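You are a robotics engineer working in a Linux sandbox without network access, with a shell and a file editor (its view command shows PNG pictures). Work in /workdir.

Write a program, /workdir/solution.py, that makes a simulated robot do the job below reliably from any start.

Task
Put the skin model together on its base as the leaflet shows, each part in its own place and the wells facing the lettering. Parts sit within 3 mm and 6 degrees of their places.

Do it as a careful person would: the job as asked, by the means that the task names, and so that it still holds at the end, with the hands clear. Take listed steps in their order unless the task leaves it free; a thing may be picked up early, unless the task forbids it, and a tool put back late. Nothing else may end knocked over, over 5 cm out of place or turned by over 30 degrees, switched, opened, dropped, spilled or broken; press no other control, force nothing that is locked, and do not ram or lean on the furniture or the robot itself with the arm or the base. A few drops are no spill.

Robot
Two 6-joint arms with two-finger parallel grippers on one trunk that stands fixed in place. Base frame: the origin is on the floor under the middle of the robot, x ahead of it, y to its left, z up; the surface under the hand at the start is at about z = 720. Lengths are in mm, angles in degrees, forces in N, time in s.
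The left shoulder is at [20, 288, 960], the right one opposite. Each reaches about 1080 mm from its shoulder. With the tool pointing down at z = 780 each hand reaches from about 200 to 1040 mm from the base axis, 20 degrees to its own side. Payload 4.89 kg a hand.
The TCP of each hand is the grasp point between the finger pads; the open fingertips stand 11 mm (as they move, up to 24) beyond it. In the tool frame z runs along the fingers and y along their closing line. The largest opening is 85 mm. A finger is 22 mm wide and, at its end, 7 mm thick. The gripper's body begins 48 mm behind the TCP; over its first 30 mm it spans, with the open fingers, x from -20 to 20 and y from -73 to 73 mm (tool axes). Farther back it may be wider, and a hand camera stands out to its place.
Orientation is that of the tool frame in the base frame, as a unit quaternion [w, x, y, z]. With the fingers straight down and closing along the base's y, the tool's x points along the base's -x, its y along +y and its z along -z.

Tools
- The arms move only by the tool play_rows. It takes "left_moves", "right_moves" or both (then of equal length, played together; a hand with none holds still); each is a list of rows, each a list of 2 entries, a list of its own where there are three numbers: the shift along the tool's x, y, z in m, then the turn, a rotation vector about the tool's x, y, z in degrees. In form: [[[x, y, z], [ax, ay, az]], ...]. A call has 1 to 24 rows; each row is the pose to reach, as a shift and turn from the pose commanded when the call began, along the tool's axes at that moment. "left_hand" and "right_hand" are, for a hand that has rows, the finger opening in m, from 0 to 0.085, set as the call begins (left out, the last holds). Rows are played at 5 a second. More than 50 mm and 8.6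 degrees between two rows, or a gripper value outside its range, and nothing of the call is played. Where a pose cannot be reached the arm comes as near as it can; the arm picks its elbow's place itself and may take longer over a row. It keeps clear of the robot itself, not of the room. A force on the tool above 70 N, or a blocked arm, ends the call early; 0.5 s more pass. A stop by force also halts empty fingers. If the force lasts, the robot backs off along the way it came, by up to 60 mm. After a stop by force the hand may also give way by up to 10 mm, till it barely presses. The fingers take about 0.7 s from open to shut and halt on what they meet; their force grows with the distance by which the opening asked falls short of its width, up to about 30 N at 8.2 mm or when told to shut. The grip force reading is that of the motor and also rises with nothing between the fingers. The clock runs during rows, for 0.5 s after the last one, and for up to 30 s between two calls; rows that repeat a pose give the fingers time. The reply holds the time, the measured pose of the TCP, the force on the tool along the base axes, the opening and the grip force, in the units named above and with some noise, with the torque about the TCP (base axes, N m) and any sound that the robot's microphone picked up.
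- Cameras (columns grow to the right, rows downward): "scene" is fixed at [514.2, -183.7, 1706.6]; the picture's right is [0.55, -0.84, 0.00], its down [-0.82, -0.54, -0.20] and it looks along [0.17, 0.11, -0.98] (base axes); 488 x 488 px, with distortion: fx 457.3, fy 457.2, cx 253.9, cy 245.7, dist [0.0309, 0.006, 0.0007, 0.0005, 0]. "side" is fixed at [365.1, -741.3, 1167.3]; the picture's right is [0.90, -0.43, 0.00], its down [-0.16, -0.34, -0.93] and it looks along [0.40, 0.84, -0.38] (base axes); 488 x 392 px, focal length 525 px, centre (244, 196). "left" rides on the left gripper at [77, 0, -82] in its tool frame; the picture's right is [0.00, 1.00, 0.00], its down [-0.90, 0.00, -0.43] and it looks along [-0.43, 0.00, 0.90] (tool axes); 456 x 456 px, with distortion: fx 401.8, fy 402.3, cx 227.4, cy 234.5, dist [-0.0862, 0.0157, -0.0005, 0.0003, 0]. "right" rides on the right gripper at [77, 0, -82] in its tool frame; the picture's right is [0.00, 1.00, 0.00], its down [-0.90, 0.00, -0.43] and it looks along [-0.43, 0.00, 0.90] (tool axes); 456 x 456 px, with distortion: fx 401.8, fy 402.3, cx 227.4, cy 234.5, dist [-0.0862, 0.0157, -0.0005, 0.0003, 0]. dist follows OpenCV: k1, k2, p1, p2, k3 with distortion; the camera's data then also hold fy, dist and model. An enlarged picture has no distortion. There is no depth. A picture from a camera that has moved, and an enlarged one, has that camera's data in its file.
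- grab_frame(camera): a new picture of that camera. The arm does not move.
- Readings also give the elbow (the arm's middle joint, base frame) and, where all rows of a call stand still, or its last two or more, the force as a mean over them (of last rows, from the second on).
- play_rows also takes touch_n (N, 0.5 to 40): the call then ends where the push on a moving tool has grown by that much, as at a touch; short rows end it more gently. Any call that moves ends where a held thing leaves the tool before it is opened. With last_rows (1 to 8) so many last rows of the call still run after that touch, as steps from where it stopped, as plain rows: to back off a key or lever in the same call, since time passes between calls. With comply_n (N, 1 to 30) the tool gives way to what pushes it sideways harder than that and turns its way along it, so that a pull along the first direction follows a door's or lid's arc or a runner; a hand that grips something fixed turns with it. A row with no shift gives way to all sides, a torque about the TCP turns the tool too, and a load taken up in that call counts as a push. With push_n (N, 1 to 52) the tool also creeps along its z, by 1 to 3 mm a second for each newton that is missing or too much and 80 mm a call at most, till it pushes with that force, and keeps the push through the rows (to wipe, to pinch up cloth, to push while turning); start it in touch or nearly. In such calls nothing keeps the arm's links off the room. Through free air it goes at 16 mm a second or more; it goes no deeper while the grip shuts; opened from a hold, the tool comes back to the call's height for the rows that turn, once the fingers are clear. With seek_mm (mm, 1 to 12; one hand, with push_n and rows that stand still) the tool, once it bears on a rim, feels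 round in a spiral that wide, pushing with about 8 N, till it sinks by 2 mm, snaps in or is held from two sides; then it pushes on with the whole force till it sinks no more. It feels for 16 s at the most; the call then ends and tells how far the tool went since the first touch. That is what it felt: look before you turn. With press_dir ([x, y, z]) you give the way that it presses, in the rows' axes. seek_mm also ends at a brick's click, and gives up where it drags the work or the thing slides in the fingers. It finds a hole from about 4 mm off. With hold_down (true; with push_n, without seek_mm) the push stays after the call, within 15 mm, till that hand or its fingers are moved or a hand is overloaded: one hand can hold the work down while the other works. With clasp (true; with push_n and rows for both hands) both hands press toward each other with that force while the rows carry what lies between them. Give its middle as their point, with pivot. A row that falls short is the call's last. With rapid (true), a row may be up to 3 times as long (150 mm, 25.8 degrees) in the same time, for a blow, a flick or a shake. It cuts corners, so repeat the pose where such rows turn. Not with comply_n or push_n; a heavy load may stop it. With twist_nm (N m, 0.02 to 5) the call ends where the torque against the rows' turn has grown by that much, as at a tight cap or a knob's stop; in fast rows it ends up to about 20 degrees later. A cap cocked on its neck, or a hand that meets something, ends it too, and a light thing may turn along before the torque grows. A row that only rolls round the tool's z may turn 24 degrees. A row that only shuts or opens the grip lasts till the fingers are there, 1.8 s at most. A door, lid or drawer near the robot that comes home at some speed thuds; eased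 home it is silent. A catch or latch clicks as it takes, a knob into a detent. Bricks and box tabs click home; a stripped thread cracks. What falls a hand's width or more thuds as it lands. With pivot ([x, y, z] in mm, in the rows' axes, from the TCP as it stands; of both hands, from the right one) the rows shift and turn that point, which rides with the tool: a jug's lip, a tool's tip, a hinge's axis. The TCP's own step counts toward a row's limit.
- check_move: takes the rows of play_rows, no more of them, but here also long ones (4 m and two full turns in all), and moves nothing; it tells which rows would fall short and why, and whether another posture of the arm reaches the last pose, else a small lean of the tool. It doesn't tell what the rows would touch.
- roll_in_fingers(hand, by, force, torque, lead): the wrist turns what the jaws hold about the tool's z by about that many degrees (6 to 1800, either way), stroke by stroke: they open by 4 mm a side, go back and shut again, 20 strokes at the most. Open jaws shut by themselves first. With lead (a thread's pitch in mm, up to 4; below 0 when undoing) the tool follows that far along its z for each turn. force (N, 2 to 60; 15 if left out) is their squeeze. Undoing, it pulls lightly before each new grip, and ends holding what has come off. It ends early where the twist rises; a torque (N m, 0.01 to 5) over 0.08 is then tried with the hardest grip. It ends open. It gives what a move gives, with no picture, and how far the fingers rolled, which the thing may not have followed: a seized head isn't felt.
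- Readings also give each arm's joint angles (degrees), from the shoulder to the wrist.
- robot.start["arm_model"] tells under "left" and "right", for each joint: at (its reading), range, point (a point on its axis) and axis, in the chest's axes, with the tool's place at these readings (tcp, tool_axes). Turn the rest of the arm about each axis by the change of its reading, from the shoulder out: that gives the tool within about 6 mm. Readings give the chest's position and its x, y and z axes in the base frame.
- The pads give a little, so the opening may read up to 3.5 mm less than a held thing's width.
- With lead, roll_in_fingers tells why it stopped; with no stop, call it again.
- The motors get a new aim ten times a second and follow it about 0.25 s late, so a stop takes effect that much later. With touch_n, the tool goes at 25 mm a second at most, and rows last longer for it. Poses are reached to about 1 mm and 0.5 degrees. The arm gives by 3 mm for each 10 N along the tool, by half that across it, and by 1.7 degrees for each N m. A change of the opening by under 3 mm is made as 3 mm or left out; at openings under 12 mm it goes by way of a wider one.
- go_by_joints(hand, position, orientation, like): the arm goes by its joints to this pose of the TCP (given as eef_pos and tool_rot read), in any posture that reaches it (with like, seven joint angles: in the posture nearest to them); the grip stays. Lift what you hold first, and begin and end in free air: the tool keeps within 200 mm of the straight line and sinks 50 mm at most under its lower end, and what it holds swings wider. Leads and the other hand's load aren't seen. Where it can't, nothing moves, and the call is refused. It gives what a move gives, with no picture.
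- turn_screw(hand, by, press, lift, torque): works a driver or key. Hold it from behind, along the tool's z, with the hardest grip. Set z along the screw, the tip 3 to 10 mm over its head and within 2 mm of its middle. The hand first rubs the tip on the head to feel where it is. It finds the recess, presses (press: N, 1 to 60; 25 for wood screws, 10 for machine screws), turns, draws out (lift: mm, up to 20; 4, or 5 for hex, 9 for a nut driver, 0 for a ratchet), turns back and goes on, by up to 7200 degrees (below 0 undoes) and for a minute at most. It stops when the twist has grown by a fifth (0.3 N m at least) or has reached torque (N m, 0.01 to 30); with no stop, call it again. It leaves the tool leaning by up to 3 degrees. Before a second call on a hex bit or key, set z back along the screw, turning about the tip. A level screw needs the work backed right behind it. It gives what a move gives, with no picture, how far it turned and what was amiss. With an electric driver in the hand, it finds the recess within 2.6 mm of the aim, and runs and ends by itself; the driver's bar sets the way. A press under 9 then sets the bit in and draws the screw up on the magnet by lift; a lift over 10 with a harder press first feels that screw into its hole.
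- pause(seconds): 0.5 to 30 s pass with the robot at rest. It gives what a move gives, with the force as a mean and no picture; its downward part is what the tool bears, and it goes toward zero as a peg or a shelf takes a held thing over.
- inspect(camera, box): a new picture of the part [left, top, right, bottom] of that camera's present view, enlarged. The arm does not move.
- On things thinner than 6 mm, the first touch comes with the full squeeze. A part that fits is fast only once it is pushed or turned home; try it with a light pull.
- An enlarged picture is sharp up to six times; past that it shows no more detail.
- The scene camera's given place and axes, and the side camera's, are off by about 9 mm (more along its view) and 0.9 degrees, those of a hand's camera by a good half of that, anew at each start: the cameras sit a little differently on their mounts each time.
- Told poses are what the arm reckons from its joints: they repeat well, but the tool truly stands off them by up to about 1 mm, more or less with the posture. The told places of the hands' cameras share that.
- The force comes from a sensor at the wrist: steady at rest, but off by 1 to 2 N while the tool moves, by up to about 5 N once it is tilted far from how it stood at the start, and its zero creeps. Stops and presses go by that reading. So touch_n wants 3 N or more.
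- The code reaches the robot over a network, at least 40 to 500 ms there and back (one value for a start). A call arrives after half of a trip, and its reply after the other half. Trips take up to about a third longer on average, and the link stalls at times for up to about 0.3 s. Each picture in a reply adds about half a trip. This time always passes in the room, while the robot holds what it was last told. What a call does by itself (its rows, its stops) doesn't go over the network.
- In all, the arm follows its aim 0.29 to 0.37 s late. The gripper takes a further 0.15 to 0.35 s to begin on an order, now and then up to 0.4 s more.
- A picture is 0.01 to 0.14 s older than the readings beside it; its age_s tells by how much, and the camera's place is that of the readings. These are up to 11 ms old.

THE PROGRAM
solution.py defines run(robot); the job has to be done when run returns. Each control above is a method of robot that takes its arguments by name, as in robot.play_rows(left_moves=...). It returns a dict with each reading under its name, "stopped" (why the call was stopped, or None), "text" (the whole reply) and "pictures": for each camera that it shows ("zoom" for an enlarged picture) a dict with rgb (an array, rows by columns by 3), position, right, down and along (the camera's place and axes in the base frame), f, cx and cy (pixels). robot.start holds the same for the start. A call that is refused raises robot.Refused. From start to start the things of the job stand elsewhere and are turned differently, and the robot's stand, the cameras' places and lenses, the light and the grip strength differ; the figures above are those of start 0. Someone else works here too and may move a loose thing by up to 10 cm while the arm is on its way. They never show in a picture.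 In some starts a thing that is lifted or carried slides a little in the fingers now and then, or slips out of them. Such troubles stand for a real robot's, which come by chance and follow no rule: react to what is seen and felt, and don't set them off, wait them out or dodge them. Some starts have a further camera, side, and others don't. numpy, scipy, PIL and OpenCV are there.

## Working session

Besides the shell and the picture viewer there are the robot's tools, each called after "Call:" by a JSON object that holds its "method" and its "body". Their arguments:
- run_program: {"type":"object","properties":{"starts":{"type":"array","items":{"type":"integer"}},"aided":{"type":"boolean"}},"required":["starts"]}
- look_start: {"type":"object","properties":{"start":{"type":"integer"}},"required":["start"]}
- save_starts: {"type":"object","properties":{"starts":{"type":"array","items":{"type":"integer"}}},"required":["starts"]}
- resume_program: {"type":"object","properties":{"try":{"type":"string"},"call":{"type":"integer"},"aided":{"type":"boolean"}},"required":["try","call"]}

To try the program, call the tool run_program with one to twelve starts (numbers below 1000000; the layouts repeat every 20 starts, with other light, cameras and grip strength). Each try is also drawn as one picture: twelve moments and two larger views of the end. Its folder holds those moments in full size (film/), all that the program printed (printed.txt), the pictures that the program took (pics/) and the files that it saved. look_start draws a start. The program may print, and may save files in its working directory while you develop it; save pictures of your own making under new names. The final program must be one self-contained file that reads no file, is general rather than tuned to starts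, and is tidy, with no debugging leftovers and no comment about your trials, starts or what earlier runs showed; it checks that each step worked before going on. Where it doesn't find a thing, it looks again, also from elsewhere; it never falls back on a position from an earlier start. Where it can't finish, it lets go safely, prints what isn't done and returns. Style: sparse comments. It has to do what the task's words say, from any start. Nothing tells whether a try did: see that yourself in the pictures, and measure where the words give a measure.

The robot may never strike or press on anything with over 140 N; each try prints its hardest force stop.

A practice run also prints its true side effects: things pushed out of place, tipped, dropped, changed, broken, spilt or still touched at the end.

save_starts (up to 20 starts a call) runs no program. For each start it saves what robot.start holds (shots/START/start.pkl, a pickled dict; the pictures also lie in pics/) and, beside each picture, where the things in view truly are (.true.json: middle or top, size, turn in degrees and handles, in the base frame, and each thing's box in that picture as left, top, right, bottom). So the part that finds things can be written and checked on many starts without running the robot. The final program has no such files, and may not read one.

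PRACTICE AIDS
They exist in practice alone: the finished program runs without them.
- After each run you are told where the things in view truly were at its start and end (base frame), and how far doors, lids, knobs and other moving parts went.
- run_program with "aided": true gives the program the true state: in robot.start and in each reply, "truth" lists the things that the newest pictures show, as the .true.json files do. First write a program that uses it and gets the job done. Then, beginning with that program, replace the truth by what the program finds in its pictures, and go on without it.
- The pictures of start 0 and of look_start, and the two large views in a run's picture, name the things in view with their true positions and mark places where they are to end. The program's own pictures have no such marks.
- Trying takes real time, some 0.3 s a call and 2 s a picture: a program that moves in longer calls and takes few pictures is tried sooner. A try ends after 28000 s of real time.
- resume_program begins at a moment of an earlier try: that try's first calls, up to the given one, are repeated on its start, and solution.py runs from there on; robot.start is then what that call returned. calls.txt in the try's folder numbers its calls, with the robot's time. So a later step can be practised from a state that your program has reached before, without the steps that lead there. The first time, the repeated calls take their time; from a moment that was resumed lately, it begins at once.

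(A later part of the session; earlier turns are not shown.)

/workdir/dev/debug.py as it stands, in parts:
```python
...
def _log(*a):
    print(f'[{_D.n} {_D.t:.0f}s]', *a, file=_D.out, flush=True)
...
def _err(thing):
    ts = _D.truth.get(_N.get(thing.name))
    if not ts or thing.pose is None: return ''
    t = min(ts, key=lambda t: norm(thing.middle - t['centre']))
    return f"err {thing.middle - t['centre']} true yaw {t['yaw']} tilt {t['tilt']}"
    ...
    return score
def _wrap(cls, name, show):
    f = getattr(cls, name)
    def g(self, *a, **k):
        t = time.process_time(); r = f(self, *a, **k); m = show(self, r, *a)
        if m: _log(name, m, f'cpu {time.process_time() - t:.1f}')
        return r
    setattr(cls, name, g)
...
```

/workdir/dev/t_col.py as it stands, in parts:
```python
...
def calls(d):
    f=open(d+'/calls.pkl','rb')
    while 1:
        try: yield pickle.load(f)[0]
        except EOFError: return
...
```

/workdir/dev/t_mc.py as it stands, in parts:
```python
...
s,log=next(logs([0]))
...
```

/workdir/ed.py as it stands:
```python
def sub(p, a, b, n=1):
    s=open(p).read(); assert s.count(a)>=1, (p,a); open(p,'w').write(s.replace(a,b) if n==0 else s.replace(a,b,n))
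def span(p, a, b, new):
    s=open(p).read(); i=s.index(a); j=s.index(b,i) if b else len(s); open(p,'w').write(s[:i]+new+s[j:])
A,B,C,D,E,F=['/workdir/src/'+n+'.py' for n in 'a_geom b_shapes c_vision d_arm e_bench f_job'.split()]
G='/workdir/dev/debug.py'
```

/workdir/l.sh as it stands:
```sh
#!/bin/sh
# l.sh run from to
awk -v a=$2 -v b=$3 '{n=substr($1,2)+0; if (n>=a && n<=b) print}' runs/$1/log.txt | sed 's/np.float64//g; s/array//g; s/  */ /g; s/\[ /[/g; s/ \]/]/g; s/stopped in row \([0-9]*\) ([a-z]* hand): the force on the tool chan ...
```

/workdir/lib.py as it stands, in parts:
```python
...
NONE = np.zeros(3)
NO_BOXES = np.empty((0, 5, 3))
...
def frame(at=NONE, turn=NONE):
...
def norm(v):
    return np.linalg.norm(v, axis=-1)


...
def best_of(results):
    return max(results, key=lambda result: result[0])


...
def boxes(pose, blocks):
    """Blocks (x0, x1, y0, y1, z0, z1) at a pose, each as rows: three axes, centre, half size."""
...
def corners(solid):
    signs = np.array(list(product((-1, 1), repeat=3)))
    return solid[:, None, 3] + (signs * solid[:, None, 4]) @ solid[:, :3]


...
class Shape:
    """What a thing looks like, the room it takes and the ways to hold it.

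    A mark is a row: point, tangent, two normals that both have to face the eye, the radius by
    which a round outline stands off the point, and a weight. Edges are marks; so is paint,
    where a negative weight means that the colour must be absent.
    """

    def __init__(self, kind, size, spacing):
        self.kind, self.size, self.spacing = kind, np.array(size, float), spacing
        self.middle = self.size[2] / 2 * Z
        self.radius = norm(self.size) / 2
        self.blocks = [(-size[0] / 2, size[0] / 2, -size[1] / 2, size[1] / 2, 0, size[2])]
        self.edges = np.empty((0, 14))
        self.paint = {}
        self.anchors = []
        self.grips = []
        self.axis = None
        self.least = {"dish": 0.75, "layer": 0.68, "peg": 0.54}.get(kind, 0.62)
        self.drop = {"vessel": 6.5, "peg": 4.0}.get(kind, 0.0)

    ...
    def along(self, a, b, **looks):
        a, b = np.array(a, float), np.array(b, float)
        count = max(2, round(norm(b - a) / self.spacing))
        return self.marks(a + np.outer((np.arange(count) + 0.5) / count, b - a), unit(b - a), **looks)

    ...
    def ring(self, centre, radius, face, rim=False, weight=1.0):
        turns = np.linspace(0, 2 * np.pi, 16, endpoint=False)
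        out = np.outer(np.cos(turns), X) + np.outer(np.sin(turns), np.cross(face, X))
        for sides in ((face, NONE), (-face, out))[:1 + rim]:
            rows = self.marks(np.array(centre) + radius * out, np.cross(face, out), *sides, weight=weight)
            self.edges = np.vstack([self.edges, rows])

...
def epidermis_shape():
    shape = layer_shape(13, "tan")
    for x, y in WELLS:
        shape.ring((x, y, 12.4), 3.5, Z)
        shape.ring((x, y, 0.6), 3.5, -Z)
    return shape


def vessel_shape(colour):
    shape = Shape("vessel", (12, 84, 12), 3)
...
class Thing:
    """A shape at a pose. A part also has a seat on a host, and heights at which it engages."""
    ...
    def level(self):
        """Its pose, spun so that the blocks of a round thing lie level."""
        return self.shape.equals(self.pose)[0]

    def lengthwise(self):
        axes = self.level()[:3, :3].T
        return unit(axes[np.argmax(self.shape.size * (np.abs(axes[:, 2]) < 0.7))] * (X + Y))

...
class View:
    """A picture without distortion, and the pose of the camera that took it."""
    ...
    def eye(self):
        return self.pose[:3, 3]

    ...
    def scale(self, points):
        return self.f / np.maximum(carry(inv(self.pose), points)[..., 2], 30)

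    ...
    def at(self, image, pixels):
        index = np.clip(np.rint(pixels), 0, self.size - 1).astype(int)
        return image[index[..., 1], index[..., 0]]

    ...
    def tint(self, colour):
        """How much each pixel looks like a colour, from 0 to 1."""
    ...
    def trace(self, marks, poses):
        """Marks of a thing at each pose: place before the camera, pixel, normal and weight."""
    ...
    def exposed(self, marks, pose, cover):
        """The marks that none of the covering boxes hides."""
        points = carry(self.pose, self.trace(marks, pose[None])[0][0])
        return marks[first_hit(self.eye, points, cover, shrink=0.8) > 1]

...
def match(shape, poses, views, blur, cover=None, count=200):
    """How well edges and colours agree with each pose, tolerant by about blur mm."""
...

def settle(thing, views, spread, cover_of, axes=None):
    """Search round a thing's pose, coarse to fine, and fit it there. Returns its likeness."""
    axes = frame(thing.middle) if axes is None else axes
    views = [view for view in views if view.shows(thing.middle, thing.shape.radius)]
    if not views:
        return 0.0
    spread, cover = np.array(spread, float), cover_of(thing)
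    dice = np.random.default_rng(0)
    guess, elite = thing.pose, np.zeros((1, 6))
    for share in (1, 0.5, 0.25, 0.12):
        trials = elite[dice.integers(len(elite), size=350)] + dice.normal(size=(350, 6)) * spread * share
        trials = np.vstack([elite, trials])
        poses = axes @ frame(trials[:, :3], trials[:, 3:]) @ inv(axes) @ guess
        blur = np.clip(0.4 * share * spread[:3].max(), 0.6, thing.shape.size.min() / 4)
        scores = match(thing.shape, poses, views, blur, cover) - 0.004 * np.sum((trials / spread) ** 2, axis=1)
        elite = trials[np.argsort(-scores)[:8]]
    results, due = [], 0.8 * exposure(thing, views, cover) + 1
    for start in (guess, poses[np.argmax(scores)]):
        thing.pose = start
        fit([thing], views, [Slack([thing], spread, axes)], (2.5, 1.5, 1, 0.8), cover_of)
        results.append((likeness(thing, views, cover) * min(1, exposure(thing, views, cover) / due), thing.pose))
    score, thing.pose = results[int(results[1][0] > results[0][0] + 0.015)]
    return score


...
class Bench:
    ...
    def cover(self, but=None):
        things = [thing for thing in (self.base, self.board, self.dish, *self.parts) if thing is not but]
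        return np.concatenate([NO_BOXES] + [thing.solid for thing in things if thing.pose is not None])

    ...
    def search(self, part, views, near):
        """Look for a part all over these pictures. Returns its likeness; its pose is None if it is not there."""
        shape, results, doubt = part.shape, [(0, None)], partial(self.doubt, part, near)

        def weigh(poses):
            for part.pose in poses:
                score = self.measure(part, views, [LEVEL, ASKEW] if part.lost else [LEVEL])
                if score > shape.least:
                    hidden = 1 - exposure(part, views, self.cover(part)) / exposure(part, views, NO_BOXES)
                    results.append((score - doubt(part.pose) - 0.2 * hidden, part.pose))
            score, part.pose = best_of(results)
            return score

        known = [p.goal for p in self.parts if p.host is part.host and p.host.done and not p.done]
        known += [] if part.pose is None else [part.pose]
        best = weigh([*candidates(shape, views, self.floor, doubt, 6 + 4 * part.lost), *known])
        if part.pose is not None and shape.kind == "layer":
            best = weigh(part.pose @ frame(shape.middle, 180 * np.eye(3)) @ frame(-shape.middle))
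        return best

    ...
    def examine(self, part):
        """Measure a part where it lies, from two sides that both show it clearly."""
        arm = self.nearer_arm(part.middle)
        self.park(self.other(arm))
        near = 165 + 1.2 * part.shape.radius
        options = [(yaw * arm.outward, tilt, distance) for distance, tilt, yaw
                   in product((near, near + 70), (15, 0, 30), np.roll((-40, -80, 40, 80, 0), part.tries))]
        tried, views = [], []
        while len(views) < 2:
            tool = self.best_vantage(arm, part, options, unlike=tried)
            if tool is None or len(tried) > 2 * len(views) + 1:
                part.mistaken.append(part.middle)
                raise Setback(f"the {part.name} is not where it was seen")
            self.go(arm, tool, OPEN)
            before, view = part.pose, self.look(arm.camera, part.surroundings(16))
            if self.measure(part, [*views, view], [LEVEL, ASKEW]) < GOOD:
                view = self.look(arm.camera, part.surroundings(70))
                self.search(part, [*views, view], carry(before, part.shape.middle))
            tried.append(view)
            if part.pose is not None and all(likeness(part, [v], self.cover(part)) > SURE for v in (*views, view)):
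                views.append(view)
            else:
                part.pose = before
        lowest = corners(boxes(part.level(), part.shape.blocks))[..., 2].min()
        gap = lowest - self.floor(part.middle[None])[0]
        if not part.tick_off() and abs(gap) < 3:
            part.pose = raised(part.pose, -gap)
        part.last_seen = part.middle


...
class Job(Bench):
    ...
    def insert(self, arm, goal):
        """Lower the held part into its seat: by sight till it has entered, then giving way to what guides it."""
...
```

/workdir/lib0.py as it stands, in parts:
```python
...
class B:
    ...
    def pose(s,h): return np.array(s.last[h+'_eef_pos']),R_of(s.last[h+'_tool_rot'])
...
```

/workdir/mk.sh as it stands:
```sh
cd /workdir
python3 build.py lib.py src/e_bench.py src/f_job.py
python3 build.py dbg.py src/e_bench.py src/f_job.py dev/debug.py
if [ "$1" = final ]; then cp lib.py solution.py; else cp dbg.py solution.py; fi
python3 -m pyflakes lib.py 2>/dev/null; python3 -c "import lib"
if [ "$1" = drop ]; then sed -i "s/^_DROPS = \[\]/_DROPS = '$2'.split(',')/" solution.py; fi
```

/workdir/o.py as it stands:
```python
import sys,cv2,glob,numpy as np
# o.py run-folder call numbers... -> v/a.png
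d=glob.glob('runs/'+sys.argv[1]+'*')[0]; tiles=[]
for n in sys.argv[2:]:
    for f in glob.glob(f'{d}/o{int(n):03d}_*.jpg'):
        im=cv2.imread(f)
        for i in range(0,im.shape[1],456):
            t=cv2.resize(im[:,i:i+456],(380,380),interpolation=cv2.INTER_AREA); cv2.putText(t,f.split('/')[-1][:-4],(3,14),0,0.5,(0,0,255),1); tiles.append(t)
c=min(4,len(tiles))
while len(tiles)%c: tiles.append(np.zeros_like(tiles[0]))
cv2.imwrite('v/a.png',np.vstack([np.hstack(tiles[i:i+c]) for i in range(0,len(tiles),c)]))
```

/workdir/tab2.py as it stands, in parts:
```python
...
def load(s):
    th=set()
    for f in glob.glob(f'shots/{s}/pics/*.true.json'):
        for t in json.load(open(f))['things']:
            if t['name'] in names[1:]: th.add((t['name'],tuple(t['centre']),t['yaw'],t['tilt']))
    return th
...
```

View /workdir/v/a.png

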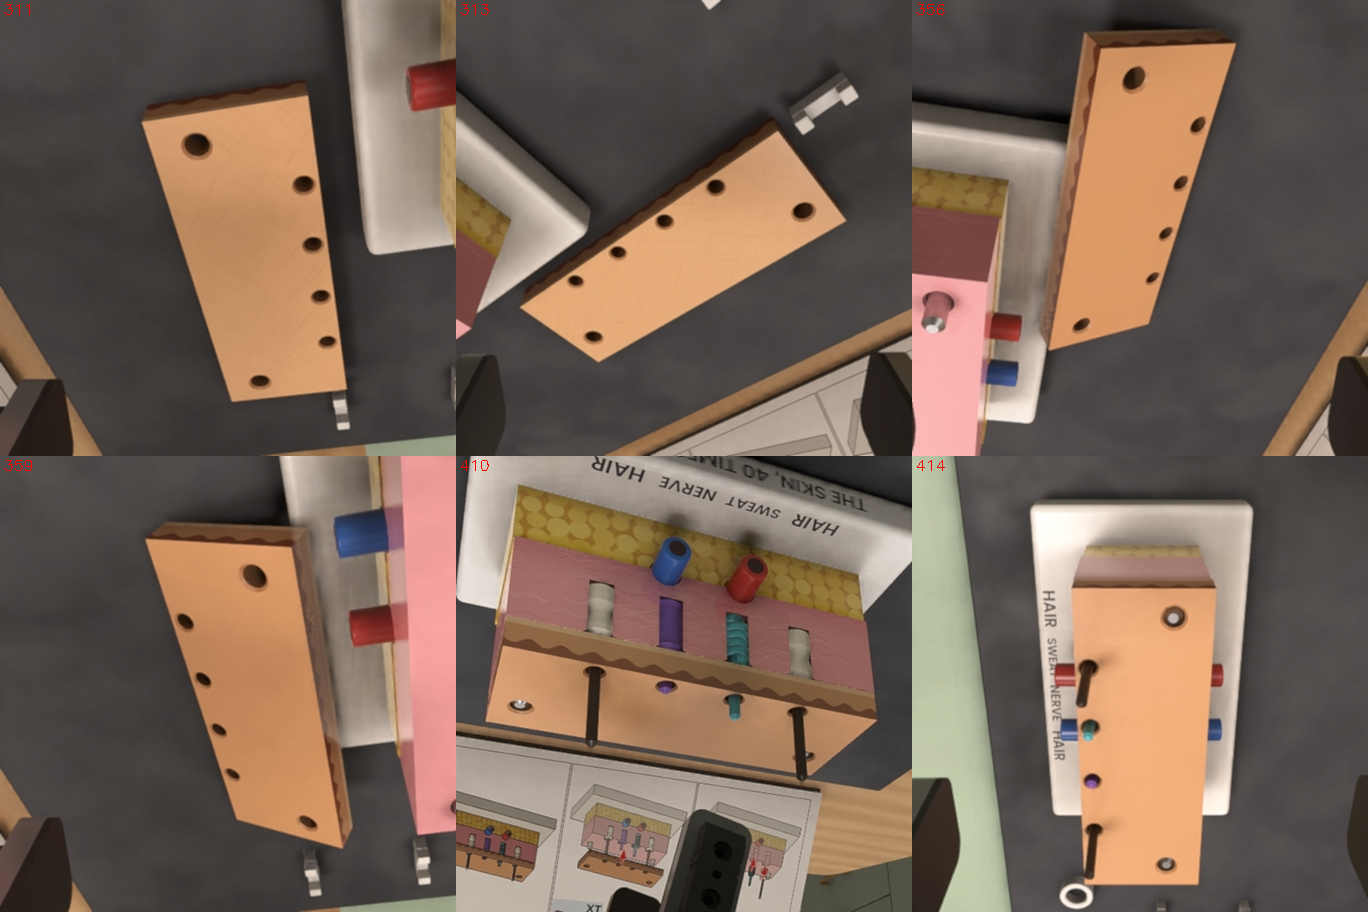

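```bash
cd /workdir && cat dev/util.py; cat > dev/t_band.py <<'E'
import sys,pickle,glob,re; sys.path.insert(0,'/workdir')
from lib import *
np.set_printoptions(precision=2,suppress=True,linewidth=200)
sh=epidermis_shape(); rows=[]
for face,way in ((X,Y),(-X,Y),(Y,X),(-Y,X)):
    c=face*sh.size/2+2.5*Z; w=way*(sh.size/2-3); rows.append(sh.along(c-w,c+w,face=face))
band=np.vstack(rows)
for d in sorted(glob.glob('/workdir/runs/02[4-9]*/calls.pkl')):
    want={int(m[1]) for l in open(d[:-9]+'log.txt') if (m:=re.match(r'\[(\d+) \S+\s+examine epidermis (0.9|0.8[5-9])',l))}
    f=open(d,'rb'); i=-1; out=[]
    while 1:
        try: (name,kw,r),=pickle.load(f)
        except Exception: break
        i+=1
        if i not in want or not r.get('pictures'): continue
        t=[t for t in r['truth'] if t['name']=='epidermis layer']
        if not t: continue
        t=t[0]; v=View(r['pictures']['zoom']); th=Thing('e',sh); res=[]
        tl=min(t['tilt'],180-t['tilt'])
        for yaw,s in product((90,270),(1,-1) if tl>3 else (1,)):
            th.pose=frame(t['centre'],s*tl*Y)@frame(turn=(t['yaw']+yaw)*Z)@frame(-sh.middle)
            res.append((settle(th,[v],(6,6,6,3,3,3),lambda t:NO_BOXES),th.pose))
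        sc,th.pose=best_of(res)
        _,px,_,w=v.trace(band,th.pose@frame([NONE,8*Z])); dist=norm(px[0]-px[1])/v.scale(th.middle); w=w.min(0)*dist**2
        rgb=v.at(cv2.GaussianBlur(v.rgb,(0,0),.8),px)+5; dark=v.at(v.tint('hole'),px); gr=np.log(rgb[...,0]/rgb[...,1])
        out.append('%d t%d s%.2f d%.1f dark %.2f red %.2f'%(i,t['tilt'],sc,np.sum(w*dist)/w.sum(),w@(dark[0]-dark[1])/w.sum(),w@(gr[0]-gr[1])/w.sum()))
    print(d[14:25],' | '.join(out),flush=True)
E
python3 dev/t_band.py; python3 o.py 026_start92 414 422 433 449
```

```text
import glob,pickle,re,sys,time,cv2,numpy as np
sys.path.insert(0,'/workdir')
from lib import *
np.set_printoptions(precision=2,suppress=True,linewidth=200)
def logs(only=None):
    fs=sorted(glob.glob('/workdir/runs/0[01][901]_start*/log.pkl'),key=lambda f:int(re.search(r'start(\d+)',f)[1]))
    for f in fs:
        s=int(re.search(r'start(\d+)',f)[1])
        if not only or s in only: yield s,pickle.load(open(f,'rb'))
def truth(log):
    T={}
    for k,r in log.items():
        for t in r.get('truth',[]): T[(t['name'],tuple(t['centre']))]=t
    return list(T.values())
def draw(view,things,cover_of=None,k=2):
    im=cv2.resize(view.rgb.astype(np.uint8)[:,:,::-1],None,fx=k,fy=k,interpolation=cv2.INTER_CUBIC)
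    m=cv2.resize(view.clear,None,fx=k,fy=k,interpolation=cv2.INTER_NEAREST)
    cv2.drawContours(im,cv2.findContours(m,cv2.RETR_LIST,cv2.CHAIN_APPROX_SIMPLE)[0],-1,(255,255,0),1)
    for t in things:
        if t.pose is None: continue
        cover=cover_of(t) if cover_of else np.empty((0,5,3))
        pts,_,miss,w=misfit(t,view,0.9,cover)
        if not len(pts): continue
        for p,m in zip(view.project(pts),miss):
            cv2.circle(im,tuple(np.int32(((p+0.5)*k-0.5)*8)),8,(0,255,0) if np.isfinite(m) else (255,0,255),-1,cv2.LINE_AA,3)
    return im
def sheet(ims,cols,path,size=None):
    size=size or max(i.shape[0] for i in ims)
    ims=[cv2.resize(i,(size,size),interpolation=cv2.INTER_AREA) for i in ims]
    while len(ims)%cols: ims.append(np.zeros_like(ims[0]))
    cv2.imwrite(path,np.vstack([np.hstack(ims[i:i+cols]) for i in range(0,len(ims),cols)]))
def handview(r,side):
    v=View(r['pictures']['zoom']); tool,w=r['tools'][side]
    v.blind(boxes(tool,finger_blocks(w))); return v
024_start81 42 t0 s0.98 d5.1 dark 0.27 red 0.12 | 45 t0 s0.93 d5.1 dark 0.30 red 0.17 | 48 t0 s0.98 d5.1 dark 0.27 red 0.13 | 50 t0 s0.93 d5.1 dark 0.30 red 0.17 | 52 t0 s0.98 d5.1 dark 0.28 red 0.12 | 55 t0 s0.93 d5.1 dark 0.29 red 0.16 | 57 t0 s0.98 d5.1 dark 0.27 red 0.12 | 60 t0 s0.92 d5.1 dark 0.28 red 0.16
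025_start73 367 t0 s0.98 d4.3 dark 0.33 red 0.23 | 370 t0 s0.98 d4.5 dark 0.32 red 0.26 | 382 t0 s0.96 d4.3 dark 0.31 red 0.21 | 384 t0 s0.86 d5.0 dark 0.32 red 0.18 | 404 t0 s0.96 d4.8 dark 0.38 red 0.25 | 406 t0 s0.85 d4.9 dark 0.35 red 0.17 | 426 t0 s0.89 d4.2 dark 0.34 red 0.24 | 428 t0 s0.98 d4.9 dark 0.37 red 0.26 | 448 t0 s0.88 d4.2 dark 0.36 red 0.24 | 451 t0 s0.91 d4.8 dark 0.36 red 0.05 | 471 t0 s0.88 d4.3 dark 0.34 red 0.23 | 474 t0 s0.91 d4.8 dark 0.39 red 0.07 | 485 t0 s0.94 d4.8 dark 0.39 red 0.05 | 488 t0 s0.87 d4.2 dark 0.14 red 0.14 | 508 t0 s0.95 d4.6 dark 0.38 red 0.02 | 511 t0 s0.88 d4.2 dark 0.30 red 0.20 | 532 t0 s0.89 d4.2 dark 0.31 red 0.20 | 535 t0 s0.95 d4.8 dark 0.39 red 0.05
025_start86 303 t0 s0.93 d5.0 dark -0.34 red 0.03 | 305 t0 s0.98 d4.4 dark 0.32 red 0.23 | 317 t0 s0.98 d4.4 dark 0.30 red 0.23 | 319 t0 s0.93 d5.0 dark 0.33 red 0.17
025_start92 277 t0 s0.90 d5.0 dark -0.39 red 0.02 | 280 t0 s0.98 d4.4 dark 0.29 red 0.22 | 293 t0 s0.98 d4.4 dark 0.33 red 0.20 | 295 t0 s0.98 d5.0 dark 0.33 red 0.10 | 316 t0 s0.93 d4.9 dark 0.35 red 0.14 | 319 t0 s0.97 d5.1 dark 0.36 red 0.14 | 342 t0 s0.95 d5.0 dark 0.37 red 0.04 | 345 t0 s0.93 d5.0 dark 0.36 red 0.16
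025_start97 311 t0 s0.98 d4.4 dark 0.31 red 0.25 | 314 t0 s0.98 d4.4 dark 0.29 red 0.22 | 326 t0 s0.98 d4.4 dark 0.29 red 0.22 | 328 t0 s0.98 d5.0 dark 0.30 red 0.13 | 348 t0 s0.94 d5.0 dark 0.28 red 0.21 | 350 t0 s0.98 d5.0 dark 0.31 red 0.13 | 370 t0 s0.98 d4.4 dark 0.34 red 0.24 | 372 t0 s0.92 d5.0 dark -0.15 red 0.07
026_start73 344 t0 s0.92 d5.0 dark -0.20 red -0.02 | 346 t0 s0.98 d4.6 dark 0.31 red 0.26 | 358 t0 s0.90 d4.2 dark 0.34 red 0.21 | 360 t0 s0.85 d4.9 dark 0.32 red 0.18 | 380 t180 s0.99 d4.8 dark -0.06 red -0.24 | 382 t180 s0.95 d5.0 dark -0.10 red -0.20 | 402 t180 s0.89 d4.2 dark -0.15 red -0.23 | 404 t180 s0.98 d5.0 dark -0.07 red -0.23
026_start92 295 t0 s0.91 d5.0 dark -0.37 red 0.03 | 298 t0 s0.98 d4.4 dark 0.28 red 0.20 | 311 t0 s0.98 d4.4 dark 0.33 red 0.22 | 313 t0 s0.98 d5.0 dark 0.33 red 0.10 | 356 t154 s0.97 d6.2 dark -0.13 red -0.16 | 359 t154 s0.98 d6.4 dark -0.14 red -0.14 | 381 t154 s0.98 d6.4 dark -0.14 red -0.15 | 384 t154 s0.98 d6.3 dark -0.14 red -0.14
```

View /workdir/v/a.png

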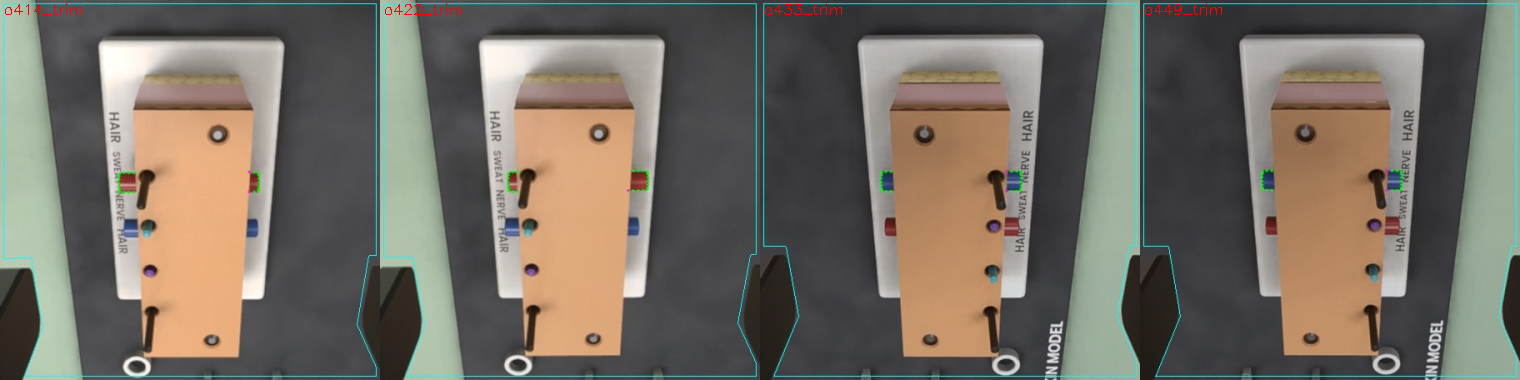

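```bash
cd /workdir && cat > e5.py <<'E'
from ed import *
sub(B,'''        self.edges = np.empty((0, 14))
''','''        self.edges = self.band = np.empty((0, 14))
''')
sub(B,'''    where a negative weight means that the colour must be absent.
''','''    where a negative weight means that the colour must be absent, and a dark band round the foot.
''')
sub(B,'''        shape.ring((x, y, 0.6), 3.5, -Z)
''','''        shape.ring((x, y, 0.6), 3.5, -Z)
    for face in (X, -X, Y, -Y):
        centre, way = face * shape.size / 2 + 2.5 * Z, np.cross(Z, face) * (shape.size / 2 - 3)
        shape.band = np.vstack([shape.band, shape.along(centre - way, centre + way, face=face)])
''')
sub(C,'''def settle(thing''','''def upside_down(thing, views, cover):
    """Whether the dark band of its foot runs along what is taken for its top."""
    votes = 0
    for view in views:
        marks = view.exposed(thing.shape.band, thing.pose, cover)
        _, pixels, _, weight = view.trace(marks, thing.pose @ frame([NONE, (thing.shape.size[2] - 5) * Z]))
        foot, top = np.log(view.at(view.rgb, pixels)[..., 1] + 20)
        votes += np.sum(weight.min(axis=0) * norm(pixels[0] - pixels[1]) ** 2 * np.clip(foot - top, -0.2, 0.2))
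    return votes > 0


def settle(thing''')
sub(E,'''        lowest = corners(boxes(part.level()''','''        if upside_down(part, views, self.cover(part)):
            part.pose = part.flips()[0]
        lowest = corners(boxes(part.level()''')
sub(E,"best = weigh(part.pose @ frame(shape.middle, 180 * np.eye(3)) @ frame(-shape.middle))","best = weigh(part.flips())")
sub(B,'''    def lengthwise(self):''','''    def flips(self):
        """Its pose after half a turn round each of its axes."""
        return self.pose @ frame(self.shape.middle, 180 * np.eye(3)) @ frame(-self.shape.middle)

    def lengthwise(self):''')
sub(G,"def _wrap(cls","""_ud = upside_down
def upside_down(thing, views, cover):
    r = _ud(thing, views, cover)
    if len(thing.shape.band): _log('  band', r, [bool(_ud(thing, [v], cover)) for v in views], 'believed z', thing.pose[2, 2].round(2), _err(thing))
    return r
def _wrap(cls""")
E
PYTHONPATH=. python3 e5.py && sh mk.sh drop "slide,roll,nerve ending,epidermis"
```

```text
(no output)
```

Call:
{"method": "run_program", "body": {"starts": [92,73,75,77], "aided": true}}

```text
start 92: the program ran to its end; ended at 1426 s after 566 calls; force stops 0; side effects: none; picture: runs/027_start92/film.png
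truly, at the start (base frame, mm): fat layer middle [870.0, 120.0, 741.0], turned -90.0 degrees; dermis layer middle [870.0, -140.0, 746.0], turned -90.0 degrees; epidermis layer middle [801.0, -10.0, 734.0], turned -90.0 degrees; model artery middle [750.0, 190.0, 742.0], turned -90.0 degrees; model vein middle [750.0, -210.0, 742.0], turned -90.0 degrees; hair follicle middle [660.0, 215.0, 762.0], turned -90.0 degrees; sweat gland middle [660.0, -185.0, 751.0], turned -90.0 degrees; nerve ending middle [588.0, 295.0, 740.0], turned -47.0 degrees; hair follicle middle [660.0, -235.0, 762.0], turned -90.0 degrees; red toner plug middle [642.0, -419.0, 726.0], turned 90.0 degrees; purple toner plug middle [642.0, -377.0, 726.0], turned 90.0 degrees; orange toner plug middle [642.0, -462.0, 726.0], turned 90.0 degrees; yellow toner plug middle [642.0, -334.0, 726.0], turned 90.0 degrees; blue toner plug middle [642.0, -504.0, 726.0], turned 90.0 degrees; purple toner plug middle [702.0, -398.0, 726.0], turned 90.0 degrees; red toner plug middle [702.0, -440.0, 726.0], turned 90.0 degrees
truly, at the end (base frame, mm): fat layer middle [705.0, -10.0, 763.0], turned -90.0 degrees; dermis layer middle [705.0, -10.0, 794.0], turned -90.0 degrees; epidermis layer middle [705.0, -10.0, 818.0], turned -90.0 degrees; model artery middle [705.0, 7.0, 776.0], turned -90.0 degrees; model vein middle [705.0, -26.0, 776.0], turned -90.0 degrees; hair follicle middle [682.0, 32.0, 822.0], turned -150.0 degrees; sweat gland middle [683.0, 4.0, 811.0], turned 0.0 degrees; nerve ending middle [683.0, -24.0, 808.0], turned -93.0 degrees; hair follicle middle [682.0, -52.0, 822.0], turned -15.0 degrees; orange toner plug middle [642.0, -462.0, 726.0], turned 90.0 degrees; blue toner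 plug middle [642.0, -504.0, 726.0], turned 90.0 degrees; red toner plug middle [642.0, -419.0, 726.0], turned 90.0 degrees; green toner plug middle [642.0, -547.0, 726.0], turned 90.0 degrees; purple toner plug middle [642.0, -377.0, 726.0], turned 90.0 degrees; yellow toner plug middle [642.0, -334.0, 726.0], turned 90.0 degrees; purple face towel middle [700.0, 426.0, 743.0], its own corners [[628.0, 504.0, 728.0], [622.0, 347.0, 739.0], [764.0, 355.0, 753.0], [716.0, 482.0, 763.0]], 29% lying open
The skin model is put together.

start 73: the program ran to its end; ended at 1219 s after 536 calls; force stops 0; side effects: none; picture: runs/027_start73/film.png
truly, at the start (base frame, mm): fat layer middle [853.0, 222.0, 741.0], turned 107.0 degrees; dermis layer middle [870.0, -90.0, 746.0], turned -90.0 degrees; epidermis layer middle [801.0, 40.0, 734.0], turned -90.0 degrees; model artery middle [750.0, 240.0, 742.0], turned -90.0 degrees; model vein middle [750.0, -160.0, 742.0], turned -90.0 degrees; hair follicle middle [660.0, 265.0, 762.0], turned -90.0 degrees; sweat gland middle [659.0, -95.0, 751.0], turned -122.0 degrees; nerve ending middle [654.0, 159.0, 748.0], turned -11.0 degrees; hair follicle middle [660.0, -185.0, 762.0], turned -90.0 degrees; purple toner plug middle [642.0, -327.0, 726.0], turned 90.0 degrees; yellow toner plug middle [642.0, -284.0, 726.0], turned 90.0 degrees; red toner plug middle [642.0, -369.0, 726.0], turned 90.0 degrees; orange toner plug middle [642.0, -412.0, 726.0], turned 90.0 degrees; skin model base middle [705.0, 40.0, 776.0], turned -90.0 degrees; yellow toner plug middle [702.0, -306.0, 726.0], turned 90.0 degrees; purple toner plug middle [702.0, -348.0, 726.0], turned 90.0 degrees
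truly, at the end (base frame, mm): fat layer middle [705.0, 40.0, 763.0], turned -90.0 degrees; dermis layer middle [705.0, 40.0, 794.0], turned -90.0 degrees; epidermis layer middle [705.0, 40.0, 818.0], turned -90.0 degrees; model artery middle [705.0, 56.0, 776.0], turned -89.0 degrees; model vein middle [613.0, 24.0, 741.0], turned -99.0 degrees; hair follicle middle [683.0, 82.0, 822.0], turned -165.0 degrees; sweat gland middle [683.0, 54.0, 811.0], turned -46.0 degrees; nerve ending middle [683.0, 26.0, 808.0], turned -10.0 degrees; hair follicle middle [683.0, -2.0, 822.0], turned -15.0 degrees; green toner plug middle [642.0, -497.0, 726.0], turned 90.0 degrees; blue toner plug middle [642.0, -454.0, 726.0], turned 90.0 degrees; orange toner plug middle [642.0, -412.0, 726.0], turned 90.0 degrees; red toner plug middle [642.0, -369.0, 726.0], turned 90.0 degrees; purple toner plug middle [642.0, -327.0, 726.0], turned 90.0 degrees; purple face towel middle [700.0, 476.0, 743.0], its own corners [[628.0, 554.0, 728.0], [622.0, 397.0, 739.0], [764.0, 405.0, 753.0], [716.0, 532.0, 763.0]], 29% lying open; white towel dish middle [700.0, 475.0, 740.0], turned -90.0 degrees
Not in place: vein.

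start 75: the program ran to its end; ended at 754 s after 379 calls; force stops 0; side effects: none; picture: runs/027_start75/film.png
truly, at the start (base frame, mm): fat layer middle [848.0, 234.0, 741.0], turned -79.0 degrees; dermis layer middle [884.0, -130.0, 746.0], turned -95.0 degrees; epidermis layer middle [801.0, 40.0, 734.0], turned -90.0 degrees; model artery middle [750.0, 240.0, 742.0], turned -90.0 degrees; model vein middle [750.0, -160.0, 742.0], turned -90.0 degrees; hair follicle middle [660.0, 265.0, 762.0], turned -90.0 degrees; sweat gland middle [668.0, -91.0, 751.0], turned -11.0 degrees; nerve ending middle [669.0, 185.0, 748.0], turned -117.0 degrees; hair follicle middle [660.0, -185.0, 762.0], turned -90.0 degrees; yellow toner plug middle [642.0, -284.0, 726.0], turned 90.0 degrees; purple toner plug middle [642.0, -327.0, 726.0], turned 90.0 degrees; yellow toner plug middle [702.0, -306.0, 726.0], turned 90.0 degrees; red toner plug middle [642.0, -369.0, 726.0], turned 90.0 degrees; purple toner plug middle [702.0, -348.0, 726.0], turned 90.0 degrees; orange toner plug middle [642.0, -412.0, 726.0], turned 90.0 degrees; red toner plug middle [702.0, -390.0, 726.0], turned 90.0 degrees
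truly, at the end (base frame, mm): fat layer middle [705.0, 40.0, 763.0], turned -90.0 degrees; dermis layer middle [705.0, 40.0, 794.0], turned -90.0 degrees; epidermis layer middle [705.0, 40.0, 818.0], turned -90.0 degrees; model artery middle [705.0, 56.0, 776.0], turned -90.0 degrees; model vein middle [705.0, 24.0, 776.0], turned -90.0 degrees; hair follicle middle [683.0, 82.0, 822.0], turned -170.0 degrees; sweat gland middle [683.0, 55.0, 811.0], turned 18.0 degrees; nerve ending middle [682.0, 26.0, 808.0], turned -168.0 degrees; hair follicle middle [683.0, -1.0, 822.0], turned -13.0 degrees; green toner plug middle [642.0, -497.0, 726.0], turned 90.0 degrees; blue toner plug middle [642.0, -454.0, 726.0], turned 90.0 degrees; orange toner plug middle [642.0, -412.0, 726.0], turned 90.0 degrees; red toner plug middle [642.0, -369.0, 726.0], turned 90.0 degrees; purple toner plug middle [642.0, -327.0, 726.0], turned 90.0 degrees; purple face towel middle [700.0, 476.0, 743.0], its own corners [[628.0, 554.0, 728.0], [622.0, 397.0, 739.0], [764.0, 405.0, 753.0], [716.0, 532.0, 763.0]], 29% lying open; white towel dish middle [700.0, 475.0, 740.0], turned -90.0 degrees
The skin model is put together.

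start 77: the program ran to its end; ended at 123 s after 53 calls; force stops 0; side effects: none; picture: runs/027_start77/film.png
truly, at the start (base frame, mm): fat layer middle [894.0, -8.0, 741.0], turned 94.0 degrees; dermis layer middle [870.0, -190.0, 746.0], turned -90.0 degrees; epidermis layer middle [801.0, -60.0, 734.0], turned -90.0 degrees; model artery middle [750.0, 140.0, 742.0], turned -90.0 degrees; model vein middle [750.0, -260.0, 742.0], turned -90.0 degrees; hair follicle middle [660.0, 165.0, 762.0], turned -90.0 degrees; sweat gland middle [690.0, -349.0, 743.0], turned -12.0 degrees; nerve ending middle [691.0, 169.0, 748.0], turned -174.0 degrees; hair follicle middle [660.0, -285.0, 762.0], turned -90.0 degrees; yellow toner plug middle [642.0, -384.0, 726.0], turned 90.0 degrees; purple toner plug middle [642.0, -427.0, 726.0], turned 90.0 degrees; skin model base middle [705.0, -60.0, 776.0], turned -90.0 degrees; red toner plug middle [642.0, -469.0, 726.0], turned 90.0 degrees; yellow toner plug middle [702.0, -406.0, 726.0], turned 90.0 degrees; purple toner plug middle [702.0, -448.0, 726.0], turned 90.0 degrees; orange toner plug middle [642.0, -512.0, 726.0], turned 90.0 degrees
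truly, at the end (base frame, mm): fat layer middle [894.0, -8.0, 741.0], turned 94.0 degrees; dermis layer middle [870.0, -190.0, 746.0], turned -90.0 degrees; epidermis layer middle [801.0, -60.0, 734.0], turned -90.0 degrees; model artery middle [750.0, 140.0, 742.0], turned -90.0 degrees; model vein middle [750.0, -260.0, 742.0], turned -90.0 degrees; hair follicle middle [660.0, 165.0, 762.0], turned -90.0 degrees; sweat gland middle [690.0, -349.0, 743.0], turned -12.0 degrees; nerve ending middle [691.0, 169.0, 748.0], turned -174.0 degrees; hair follicle middle [660.0, -285.0, 762.0], turned -90.0 degrees; skin model leaflet middle [1040.0, -60.0, 853.0], turned -90.0 degrees; parts board middle [765.0, -60.0, 731.0], turned -90.0 degrees; skin model base middle [705.0, -60.0, 776.0], turned -90.0 degrees; red toner plug middle [642.0, -469.0, 726.0], turned 90.0 degrees; orange toner plug middle [642.0, -512.0, 726.0], turned 90.0 degrees; purple toner plug middle [642.0, -427.0, 726.0], turned 90.0 degrees; blue toner plug middle [642.0, -554.0, 726.0], turned 90.0 degrees
The hands could not be taken clear.
Not in place: fat layer, artery, vein, dermis, sweat gland, nerve ending, left hair, right hair, epidermis.
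```

```bash
cd /workdir; ./l.sh 027_start77 0 60 | uniq -c | cut -c1-190 | tail -32; tail -8 runs/027_start77/calls.txt | cut -c1-200; for s in 92 73 75; do echo == $s; grep "band\|trim\|DROP\|SETB\|plan_to.*epi" runs/027_start$s/log.txt | sed 's/np.float64//g; s/moved.*err/err/; s/  */ /g; s/ cpu.*//; s/pick.*place/place/' | cut -c1-120; done
```

```text
      1 [3 7s] seek base 0.93 at [702.8 -54.1 747.5] moved [-3.2 -6.1 8.5] z-axis [0.1 0.1] 
      1 [3 7s] seek base 0.95 at [702.8 -54.2 747.9] moved [-3.2 9.8 8.9] z-axis [-0 -0.3] 
      1 [3 7s] seek base 0.93 at [702.7 -54.2 748.2] moved [12.7 9.8 9.2] z-axis [-0.6 0.3] 
      1 [5 12s] calibrate base 0.97 at [695.5 -60.9 744.3] moved [-7.2 -6.7 -3.6] z-axis [0.1 0.5] 
      1 [15 31s] calibrate [705.8 -59.6 727.9] [0 0 0.1] fix [-1.2 6.1 8.9] cpu 1.2
      1 [17 35s] calibrate base 0.95 at [701.4 -63.5 751.9] moved [-4.4 -3.8 13.] z-axis [-0.5 0.4] 
      1 [27 54s] calibrate [706 -60.6 728.5] [0 0 0.1] fix [0.5 1 13.] cpu 1.0
      1 [28 54s] prepare base 0.98 at [701.9 -55.1 751.5] moved [-0.9 -0.8 3.6] z-axis [-0 -0.6] 
      1 [34 54s] search fat layer 0.98 (([894.3, -7.9, 742.7]), (1.0)) err [0.3 0.1 1.7] true yaw 94.0 tilt 0 cpu 6.2
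      1 [34 54s] search artery 0.92 (([752.4, 142.4, 734.7]), (1.0)) err [2.4 2.4 -7.3] true yaw -90.0 tilt 0 cpu 1.2
      1 [34 54s] search vein 0.91 (([752.9, -261.3, 732.6]), (1.0)) err [2.9 -1.3 -9.4] true yaw -90.0 tilt 0 cpu 1.1
      1 [34 54s] search dermis 0.98 (([870.7, -189.7, 747.6]), (1.0)) err [0.7 0.3 1.6] true yaw -90.0 tilt 0 cpu 6.0
      1 [34 54s] search sweat gland 0.75 (([691.1, -349.5, 743.3]), (1.0)) err [1.1 -0.5 0.3] true yaw -12.0 tilt 0 cpu 0.7
      1 [34 54s] search nerve ending 0.88 (([691.4, 169 , 748.4]), (1.0)) err [0.4 -0 0.4] true yaw -174.0 tilt 0 cpu 0.9
      1 [34 54s] search left hair 0.80 (([660.6, 165.1, 762.4]), (1.0)) err [0.6 0.1 0.4] true yaw -90.0 tilt 0 cpu 3.4
      1 [34 54s] search right hair 0.74 (([661.4, -285.4, 762.2]), (1.0)) err [1.4 -0.4 0.2] true yaw -90.0 tilt 0 cpu 3.3
      1 [34 54s] search epidermis 0.94 (([801.5, -60 , 736.7]), (1.0)) err [0.5 -0 2.7] true yaw -90.0 tilt 0 cpu 6.1
      1 [36 86s] seek dish 0.93 at [700.1 375.9 740.3] moved [10.1 7.9 0.1] z-axis [-0 -0.1] 
      1 [36 86s] seek dish 0.93 at [700.2 375.9 740.2] moved [10.2 -8.1 0.] z-axis [-0 -0.1] 
      1 [36 86s] seek dish 0.93 at [700.1 375.9 740.2] moved [10.1 7.9 0.] z-axis [-0 -0.] 
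      1 [39 94s] examine fat layer 0.98 at [894.2 -8.4 742.] moved [-0.1 -0.5 -0.7] z-axis [-0.2 -0.] err [0.2 -0.4 1.] true yaw 94.0 tilt 0
      1 [41 98s] examine fat layer 0.98 at [895 -8.6 741.] moved [0.8 -0.2 -1.] z-axis [-0.3 -0.] err [1 -0.6 -0.] true yaw 94.0 tilt 0
      1 [41 98s] plan_to_seat fat layer 1.3 left grip [0 -5.1 28.1] open 68.0 pick [-14.9 -1.4] -86 place [15 0.] 90 at [705.9 -60.1 750.2] cpu 0.2
      1 [45 110s] recheck fat layer 0.96 at [894.4 -7.8 741.4] moved [-0.6 0.9 0.] z-axis [-0.3 -0.] err [0.4 0.2 0.4] true yaw 94.0 tilt 0
      1 [48 116s] play left [894.2, -1.8, 755.5] F [0.0, 0.8, 1.4] w 68.5 
      1 [49 118s] play left [894.1, -1.7, 755.6] F [-0.3, 0.8, 1.6] w 56.0 
      1 [52 122s] play left [892.5, -2.4, 884.9] F [-0.2, 0.4, 0.3] w 42.2 stopped in row 6 (left hand): the held thing left the tool; the comman
      1 [53 123s] SETBACK the fat layer slipped out of the fingers
     22 [53 123s] SETBACK the left arm finds no free way
46 112.4 s play_rows
47 113.5 s play_rows
48 116.0 s play_rows
49 117.5 s play_rows
50 118.4 s play_rows
51 119.9 s play_rows
52 121.9 s play_rows
53 123.4 s play_rows
== 92
[56 148s] SETBACK the fat layer slipped out of the fingers
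[303 696s] band False [True, False] believed z 1.0 err [-0.4 0.2 0. ] true yaw -90.0 tilt 0
[303 696s] plan_to_seat epidermis none
[303 696s] plan_to_shove epidermis ('right', array([ 803.5, -104.8, 755.4]), array([804. , 8.2, 757.4]), (array([ 0., 8.
[318 743s] band False [False, False] believed z 1.0 err [-0.6 0.1 -0.8] true yaw -90.0 tilt 0
[318 743s] plan_to_seat epidermis 1.6 left grip [ 0. 14. 22.9] open 68.0 place [-0. -0.] -90 at [704.7 -10. 811.6]
[328 767s] TEST DROP epidermis [752.4 42.6 882.1]
[329 769s] SETBACK test drop of the epidermis
[341 806s] band True [True, True] believed z 0.9 err [-0.6 -0.1 -0.7] true yaw -82.0 tilt 154
[366 874s] band False [False, False] believed z -0.9 err [-0.8 0.1 -0.3] true yaw -82.0 tilt 154
[366 874s] plan_to_seat epidermis none
[366 874s] plan_to_shove epidermis None
[366 874s] plan_to_spot epidermis none
[366 874s] plan_to_shove epidermis None
[366 874s] plan_to_drag epidermis ('left', array([767.4, 51.1, 783.9]), array([790.2, 54.1, 785.9]), (array([ 0., 8., -0
[378 910s] band False [False, False] believed z -1.0 err [-0.4 0.1 -0.3] true yaw -88.0 tilt 180
[378 910s] plan_to_seat epidermis none
[378 910s] plan_to_shove epidermis None
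[378 910s] plan_to_spot epidermis none
[378 910s] plan_to_shove epidermis ('right', array([795.3, -38.9, 755.4]), array([793.8, 3.1, 757.4]), (array([ 0., 8., 
[393 956s] band False [False, False] believed z -1.0 err [ 0.1 -0.2 -0.3] true yaw -87.0 tilt 180
[393 956s] plan_to_seat epidermis none
[393 956s] plan_to_shove epidermis None
[393 956s] plan_to_spot epidermis 7.2 left grip [ 0. 42.1 -11.8] open 68.0 place [45. -0.] -90 at [482.2 66.3 795.6]
[407 998s] SETBACK the epidermis slipped out of the fingers
[421 1036s] band True [True, True] believed z 1.0 err [-0.6 -0. -0.2] true yaw -121.0 tilt 180
[421 1036s] plan_to_seat epidermis none
[421 1036s] plan_to_shove epidermis None
[421 1036s] plan_to_spot epidermis 5.3 left grip [ 0. 14.1 -11.8] open 68.0 place [-45. -0.] -90 at [482.6 159.3 795.6]
[446 1104s] band True [True, True] believed z 1.0 err [-0.4 -0.1 0.1] true yaw 90.0 tilt 180
[446 1104s] plan_to_seat epidermis none
[446 1104s] plan_to_shove epidermis None
[446 1104s] plan_to_spot epidermis 5.3 left grip [ 0. 14.1 -11.8] open 68.0 place [-45. -0.] -90 at [482.4 119.3 795.6]
[465 1160s] band False [False, False] believed z -0.0 err [-0.4 0.3 -0.3] true yaw -180.0 tilt 90
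[465 1160s] plan_to_seat epidermis none
[465 1160s] plan_to_shove epidermis None
[465 1160s] plan_to_spot epidermis 5.4 left grip [ 0. 14.1 24.8] open 68.0 place [-45. -0.] -90 at [482.4 112.8 719.6]
[487 1218s] band False [False, False] believed z 1.0 err [-0.7 0.2 0.2] true yaw -90.0 tilt 0
[487 1218s] plan_to_seat epidermis 1.1 left grip [ 0. 0. 22.9] open 68.0 place [-0. -0.] -90 at [704.7 -10. 811.6]
[514 1277s] trim artery 0.91 at [660.4 6. 775.4] err [0.4 0. 0.4] true yaw -89.0 tilt 2
[520 1296s] SETBACK the artery has slid along its groove
[522 1300s] trim artery 0.82 at [705. 5.8 775.4] err [-0. -0.2 -0.6] true yaw -90.0 tilt 0
[530 1322s] trim artery 0.79 at [708.2 5.9 775.4] err [ 0.2 -0.1 -0.6] true yaw -90.0 tilt 0
[536 1339s] SETBACK the artery has slid along its groove
[538 1343s] trim artery 0.82 at [704.7 6. 775.4] err [-0.3 -1. -0.6] true yaw -90.0 tilt 0
[541 1353s] trim vein 0.88 at [658.5 -25.5 775.5] err [ 0.5 -0.5 0.5] true yaw -92.0 tilt 2
[547 1371s] SETBACK the vein has slid along its groove
[549 1376s] trim vein 0.73 at [704.1 -26. 775.4] err [ 0.1 -0. -0.6] true yaw -91.0 tilt 0
[557 1398s] trim vein 0.76 at [710.2 -26. 775.4] err [-0.8 -0. -0.6] true yaw -90.0 tilt 0
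[563 1415s] SETBACK the vein has slid along its groove
[565 1420s] trim vein 0.81 at [705.3 -26. 775.4] err [ 0.3 -0. -0.6] true yaw -90.0 tilt 0
== 73
[86 199s] SETBACK the artery slipped out of the fingers
[224 477s] TEST DROP nerve ending [653.4 160.1 861. ]
[225 478s] SETBACK test drop of the nerve ending
[254 543s] SETBACK test roll
[367 783s] band False [False, False] believed z 1.0 err [-0.3 0.2 0.3] true yaw -90.0 tilt 0
[367 783s] plan_to_seat epidermis none
[367 783s] plan_to_shove epidermis ('left', array([804.4, 135.2, 755.6]), array([804. , 22.2, 757.6]), (array([-0., 8., 
[381 828s] band False [False, False] believed z 1.0 err [-0.3 -0. 0.3] true yaw -90.0 tilt 0
[381 828s] plan_to_seat epidermis 1.7 right grip [ 0. -14. 22.9] open 68.0 place [-0. 0.] 90 at [704.7 39.8 811.9]
[391 850s] TEST DROP epidermis [753.1 -12.5 881.7]
[392 851s] SETBACK test drop of the epidermis
[403 886s] band False [False, False] believed z 1.0 err [0. 0.3 0.3] true yaw -90.0 tilt 0
[425 939s] band False [False, False] believed z 1.0 err [0.1 0.3 0. ] true yaw -90.0 tilt 0
[425 939s] plan_to_seat epidermis 1.1 right grip [ 0. 0. 22.9] open 68.0 place [-0. 0.] 90 at [704.7 39.8 811.9]
[436 964s] SETBACK the epidermis slipped out of the fingers
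[453 1018s] band False [False, False] believed z 1.0 err [-0.3 0. 0.2] true yaw -91.0 tilt 0
[475 1082s] band False [False, False] believed z 1.0 err [-0.2 0.3 0.1] true yaw -91.0 tilt 0
[475 1082s] plan_to_seat epidermis 1.6 right grip [ 0. 14. 22.9] open 68.0 place [-0. 0.] 90 at [704.7 39.8 811.9]
[503 1139s] trim artery 0.81 at [702.7 55.9 775.7] err [-0.3 -0.1 -0.3] true yaw -88.0 tilt 90
[509 1155s] SETBACK the artery has slid along its groove
[511 1160s] trim artery 0.75 at [704.7 56.1 775.7] err [-0.3 0.1 -0.3] true yaw -89.0 tilt 90
[519 1181s] trim artery 0.87 at [694.6 56. 775.7] err [-0.4 -0. -0.3] true yaw -89.0 tilt 90
[525 1198s] SETBACK the artery has slid along its groove
[527 1202s] trim artery 0.77 at [704.8 55.9 775.7] err [-0.2 -0.1 -0.3] true yaw -89.0 tilt 90
[529 1205s] trim vein 0.41 at [697.4 23.9 775.7] err [84.4 -0.1 34.7] true yaw -99.0 tilt 31
[529 1205s] SETBACK the vein is not to be seen in its groove
[531 1208s] trim vein 0.40 at [697.4 23.9 775.7] err [84.4 -0.1 34.7] true yaw -99.0 tilt 31
[531 1208s] SETBACK the vein is not to be seen in its groove
[533 1211s] trim vein 0.41 at [697.4 23.9 775.7] err [84.4 -0.1 34.7] true yaw -99.0 tilt 31
[533 1211s] SETBACK the vein is not to be seen in its groove
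[535 1214s] trim vein 0.44 at [697.4 24. 775.7] err [84.4 0. 34.7] true yaw -99.0 tilt 31
[535 1214s] SETBACK the vein is not to be seen in its groove
== 75
[197 376s] TEST DROP nerve ending [671.2 146.2 886.3]
[198 377s] SETBACK test drop of the nerve ending
[306 576s] band False [False, False] believed z 1.0 err [-0.1 0.9 0.4] true yaw -90.0 tilt 0
[306 576s] plan_to_seat epidermis none
[306 576s] plan_to_shove epidermis ('left', array([804.1, 135.9, 756.2]), array([804.2, 22.9, 758.2]), (array([-0., 8., 
[320 618s] band False [False, False] believed z 1.0 err [-0.4 0.5 1. ] true yaw -90.0 tilt 0
[320 618s] plan_to_seat epidermis 1.6 right grip [ 0. -14. 22.9] open 68.0 place [-0. 0.] 90 at [704.9 40.7 812.4]
[330 638s] TEST DROP epidermis [704.9 40.2 883.1]
[331 640s] SETBACK test drop of the epidermis
[342 667s] band False [False, False] believed z 1.0 err [-0.4 1. 0.9] true yaw -90.0 tilt 0
[344 670s] trim artery 0.76 at [705.1 56.6 776.2] err [0.1 0.6 0.2] true yaw -90.0 tilt 0
[352 689s] trim artery 0.69 at [700.2 56.6 776.2] err [0.2 0.6 0.2] true yaw -90.0 tilt 0
[358 704s] SETBACK the artery has slid along its groove
[360 708s] trim artery 0.81 at [704.5 56.4 776.2] err [-0.5 0.4 0.2] true yaw -90.0 tilt 0
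[362 710s] trim vein 0.70 at [705.1 24.6 776.2] err [0.1 0.6 0.2] true yaw -90.0 tilt 23
[370 730s] trim vein 0.76 at [712.6 24.6 776.2] err [0.6 0.6 0.2] true yaw -90.0 tilt 23
[376 745s] SETBACK the vein has slid along its groove
[378 749s] trim vein 0.69 at [704.7 24.6 776.2] err [-0.3 0.6 0.2] true yaw -90.0 tilt 23
```

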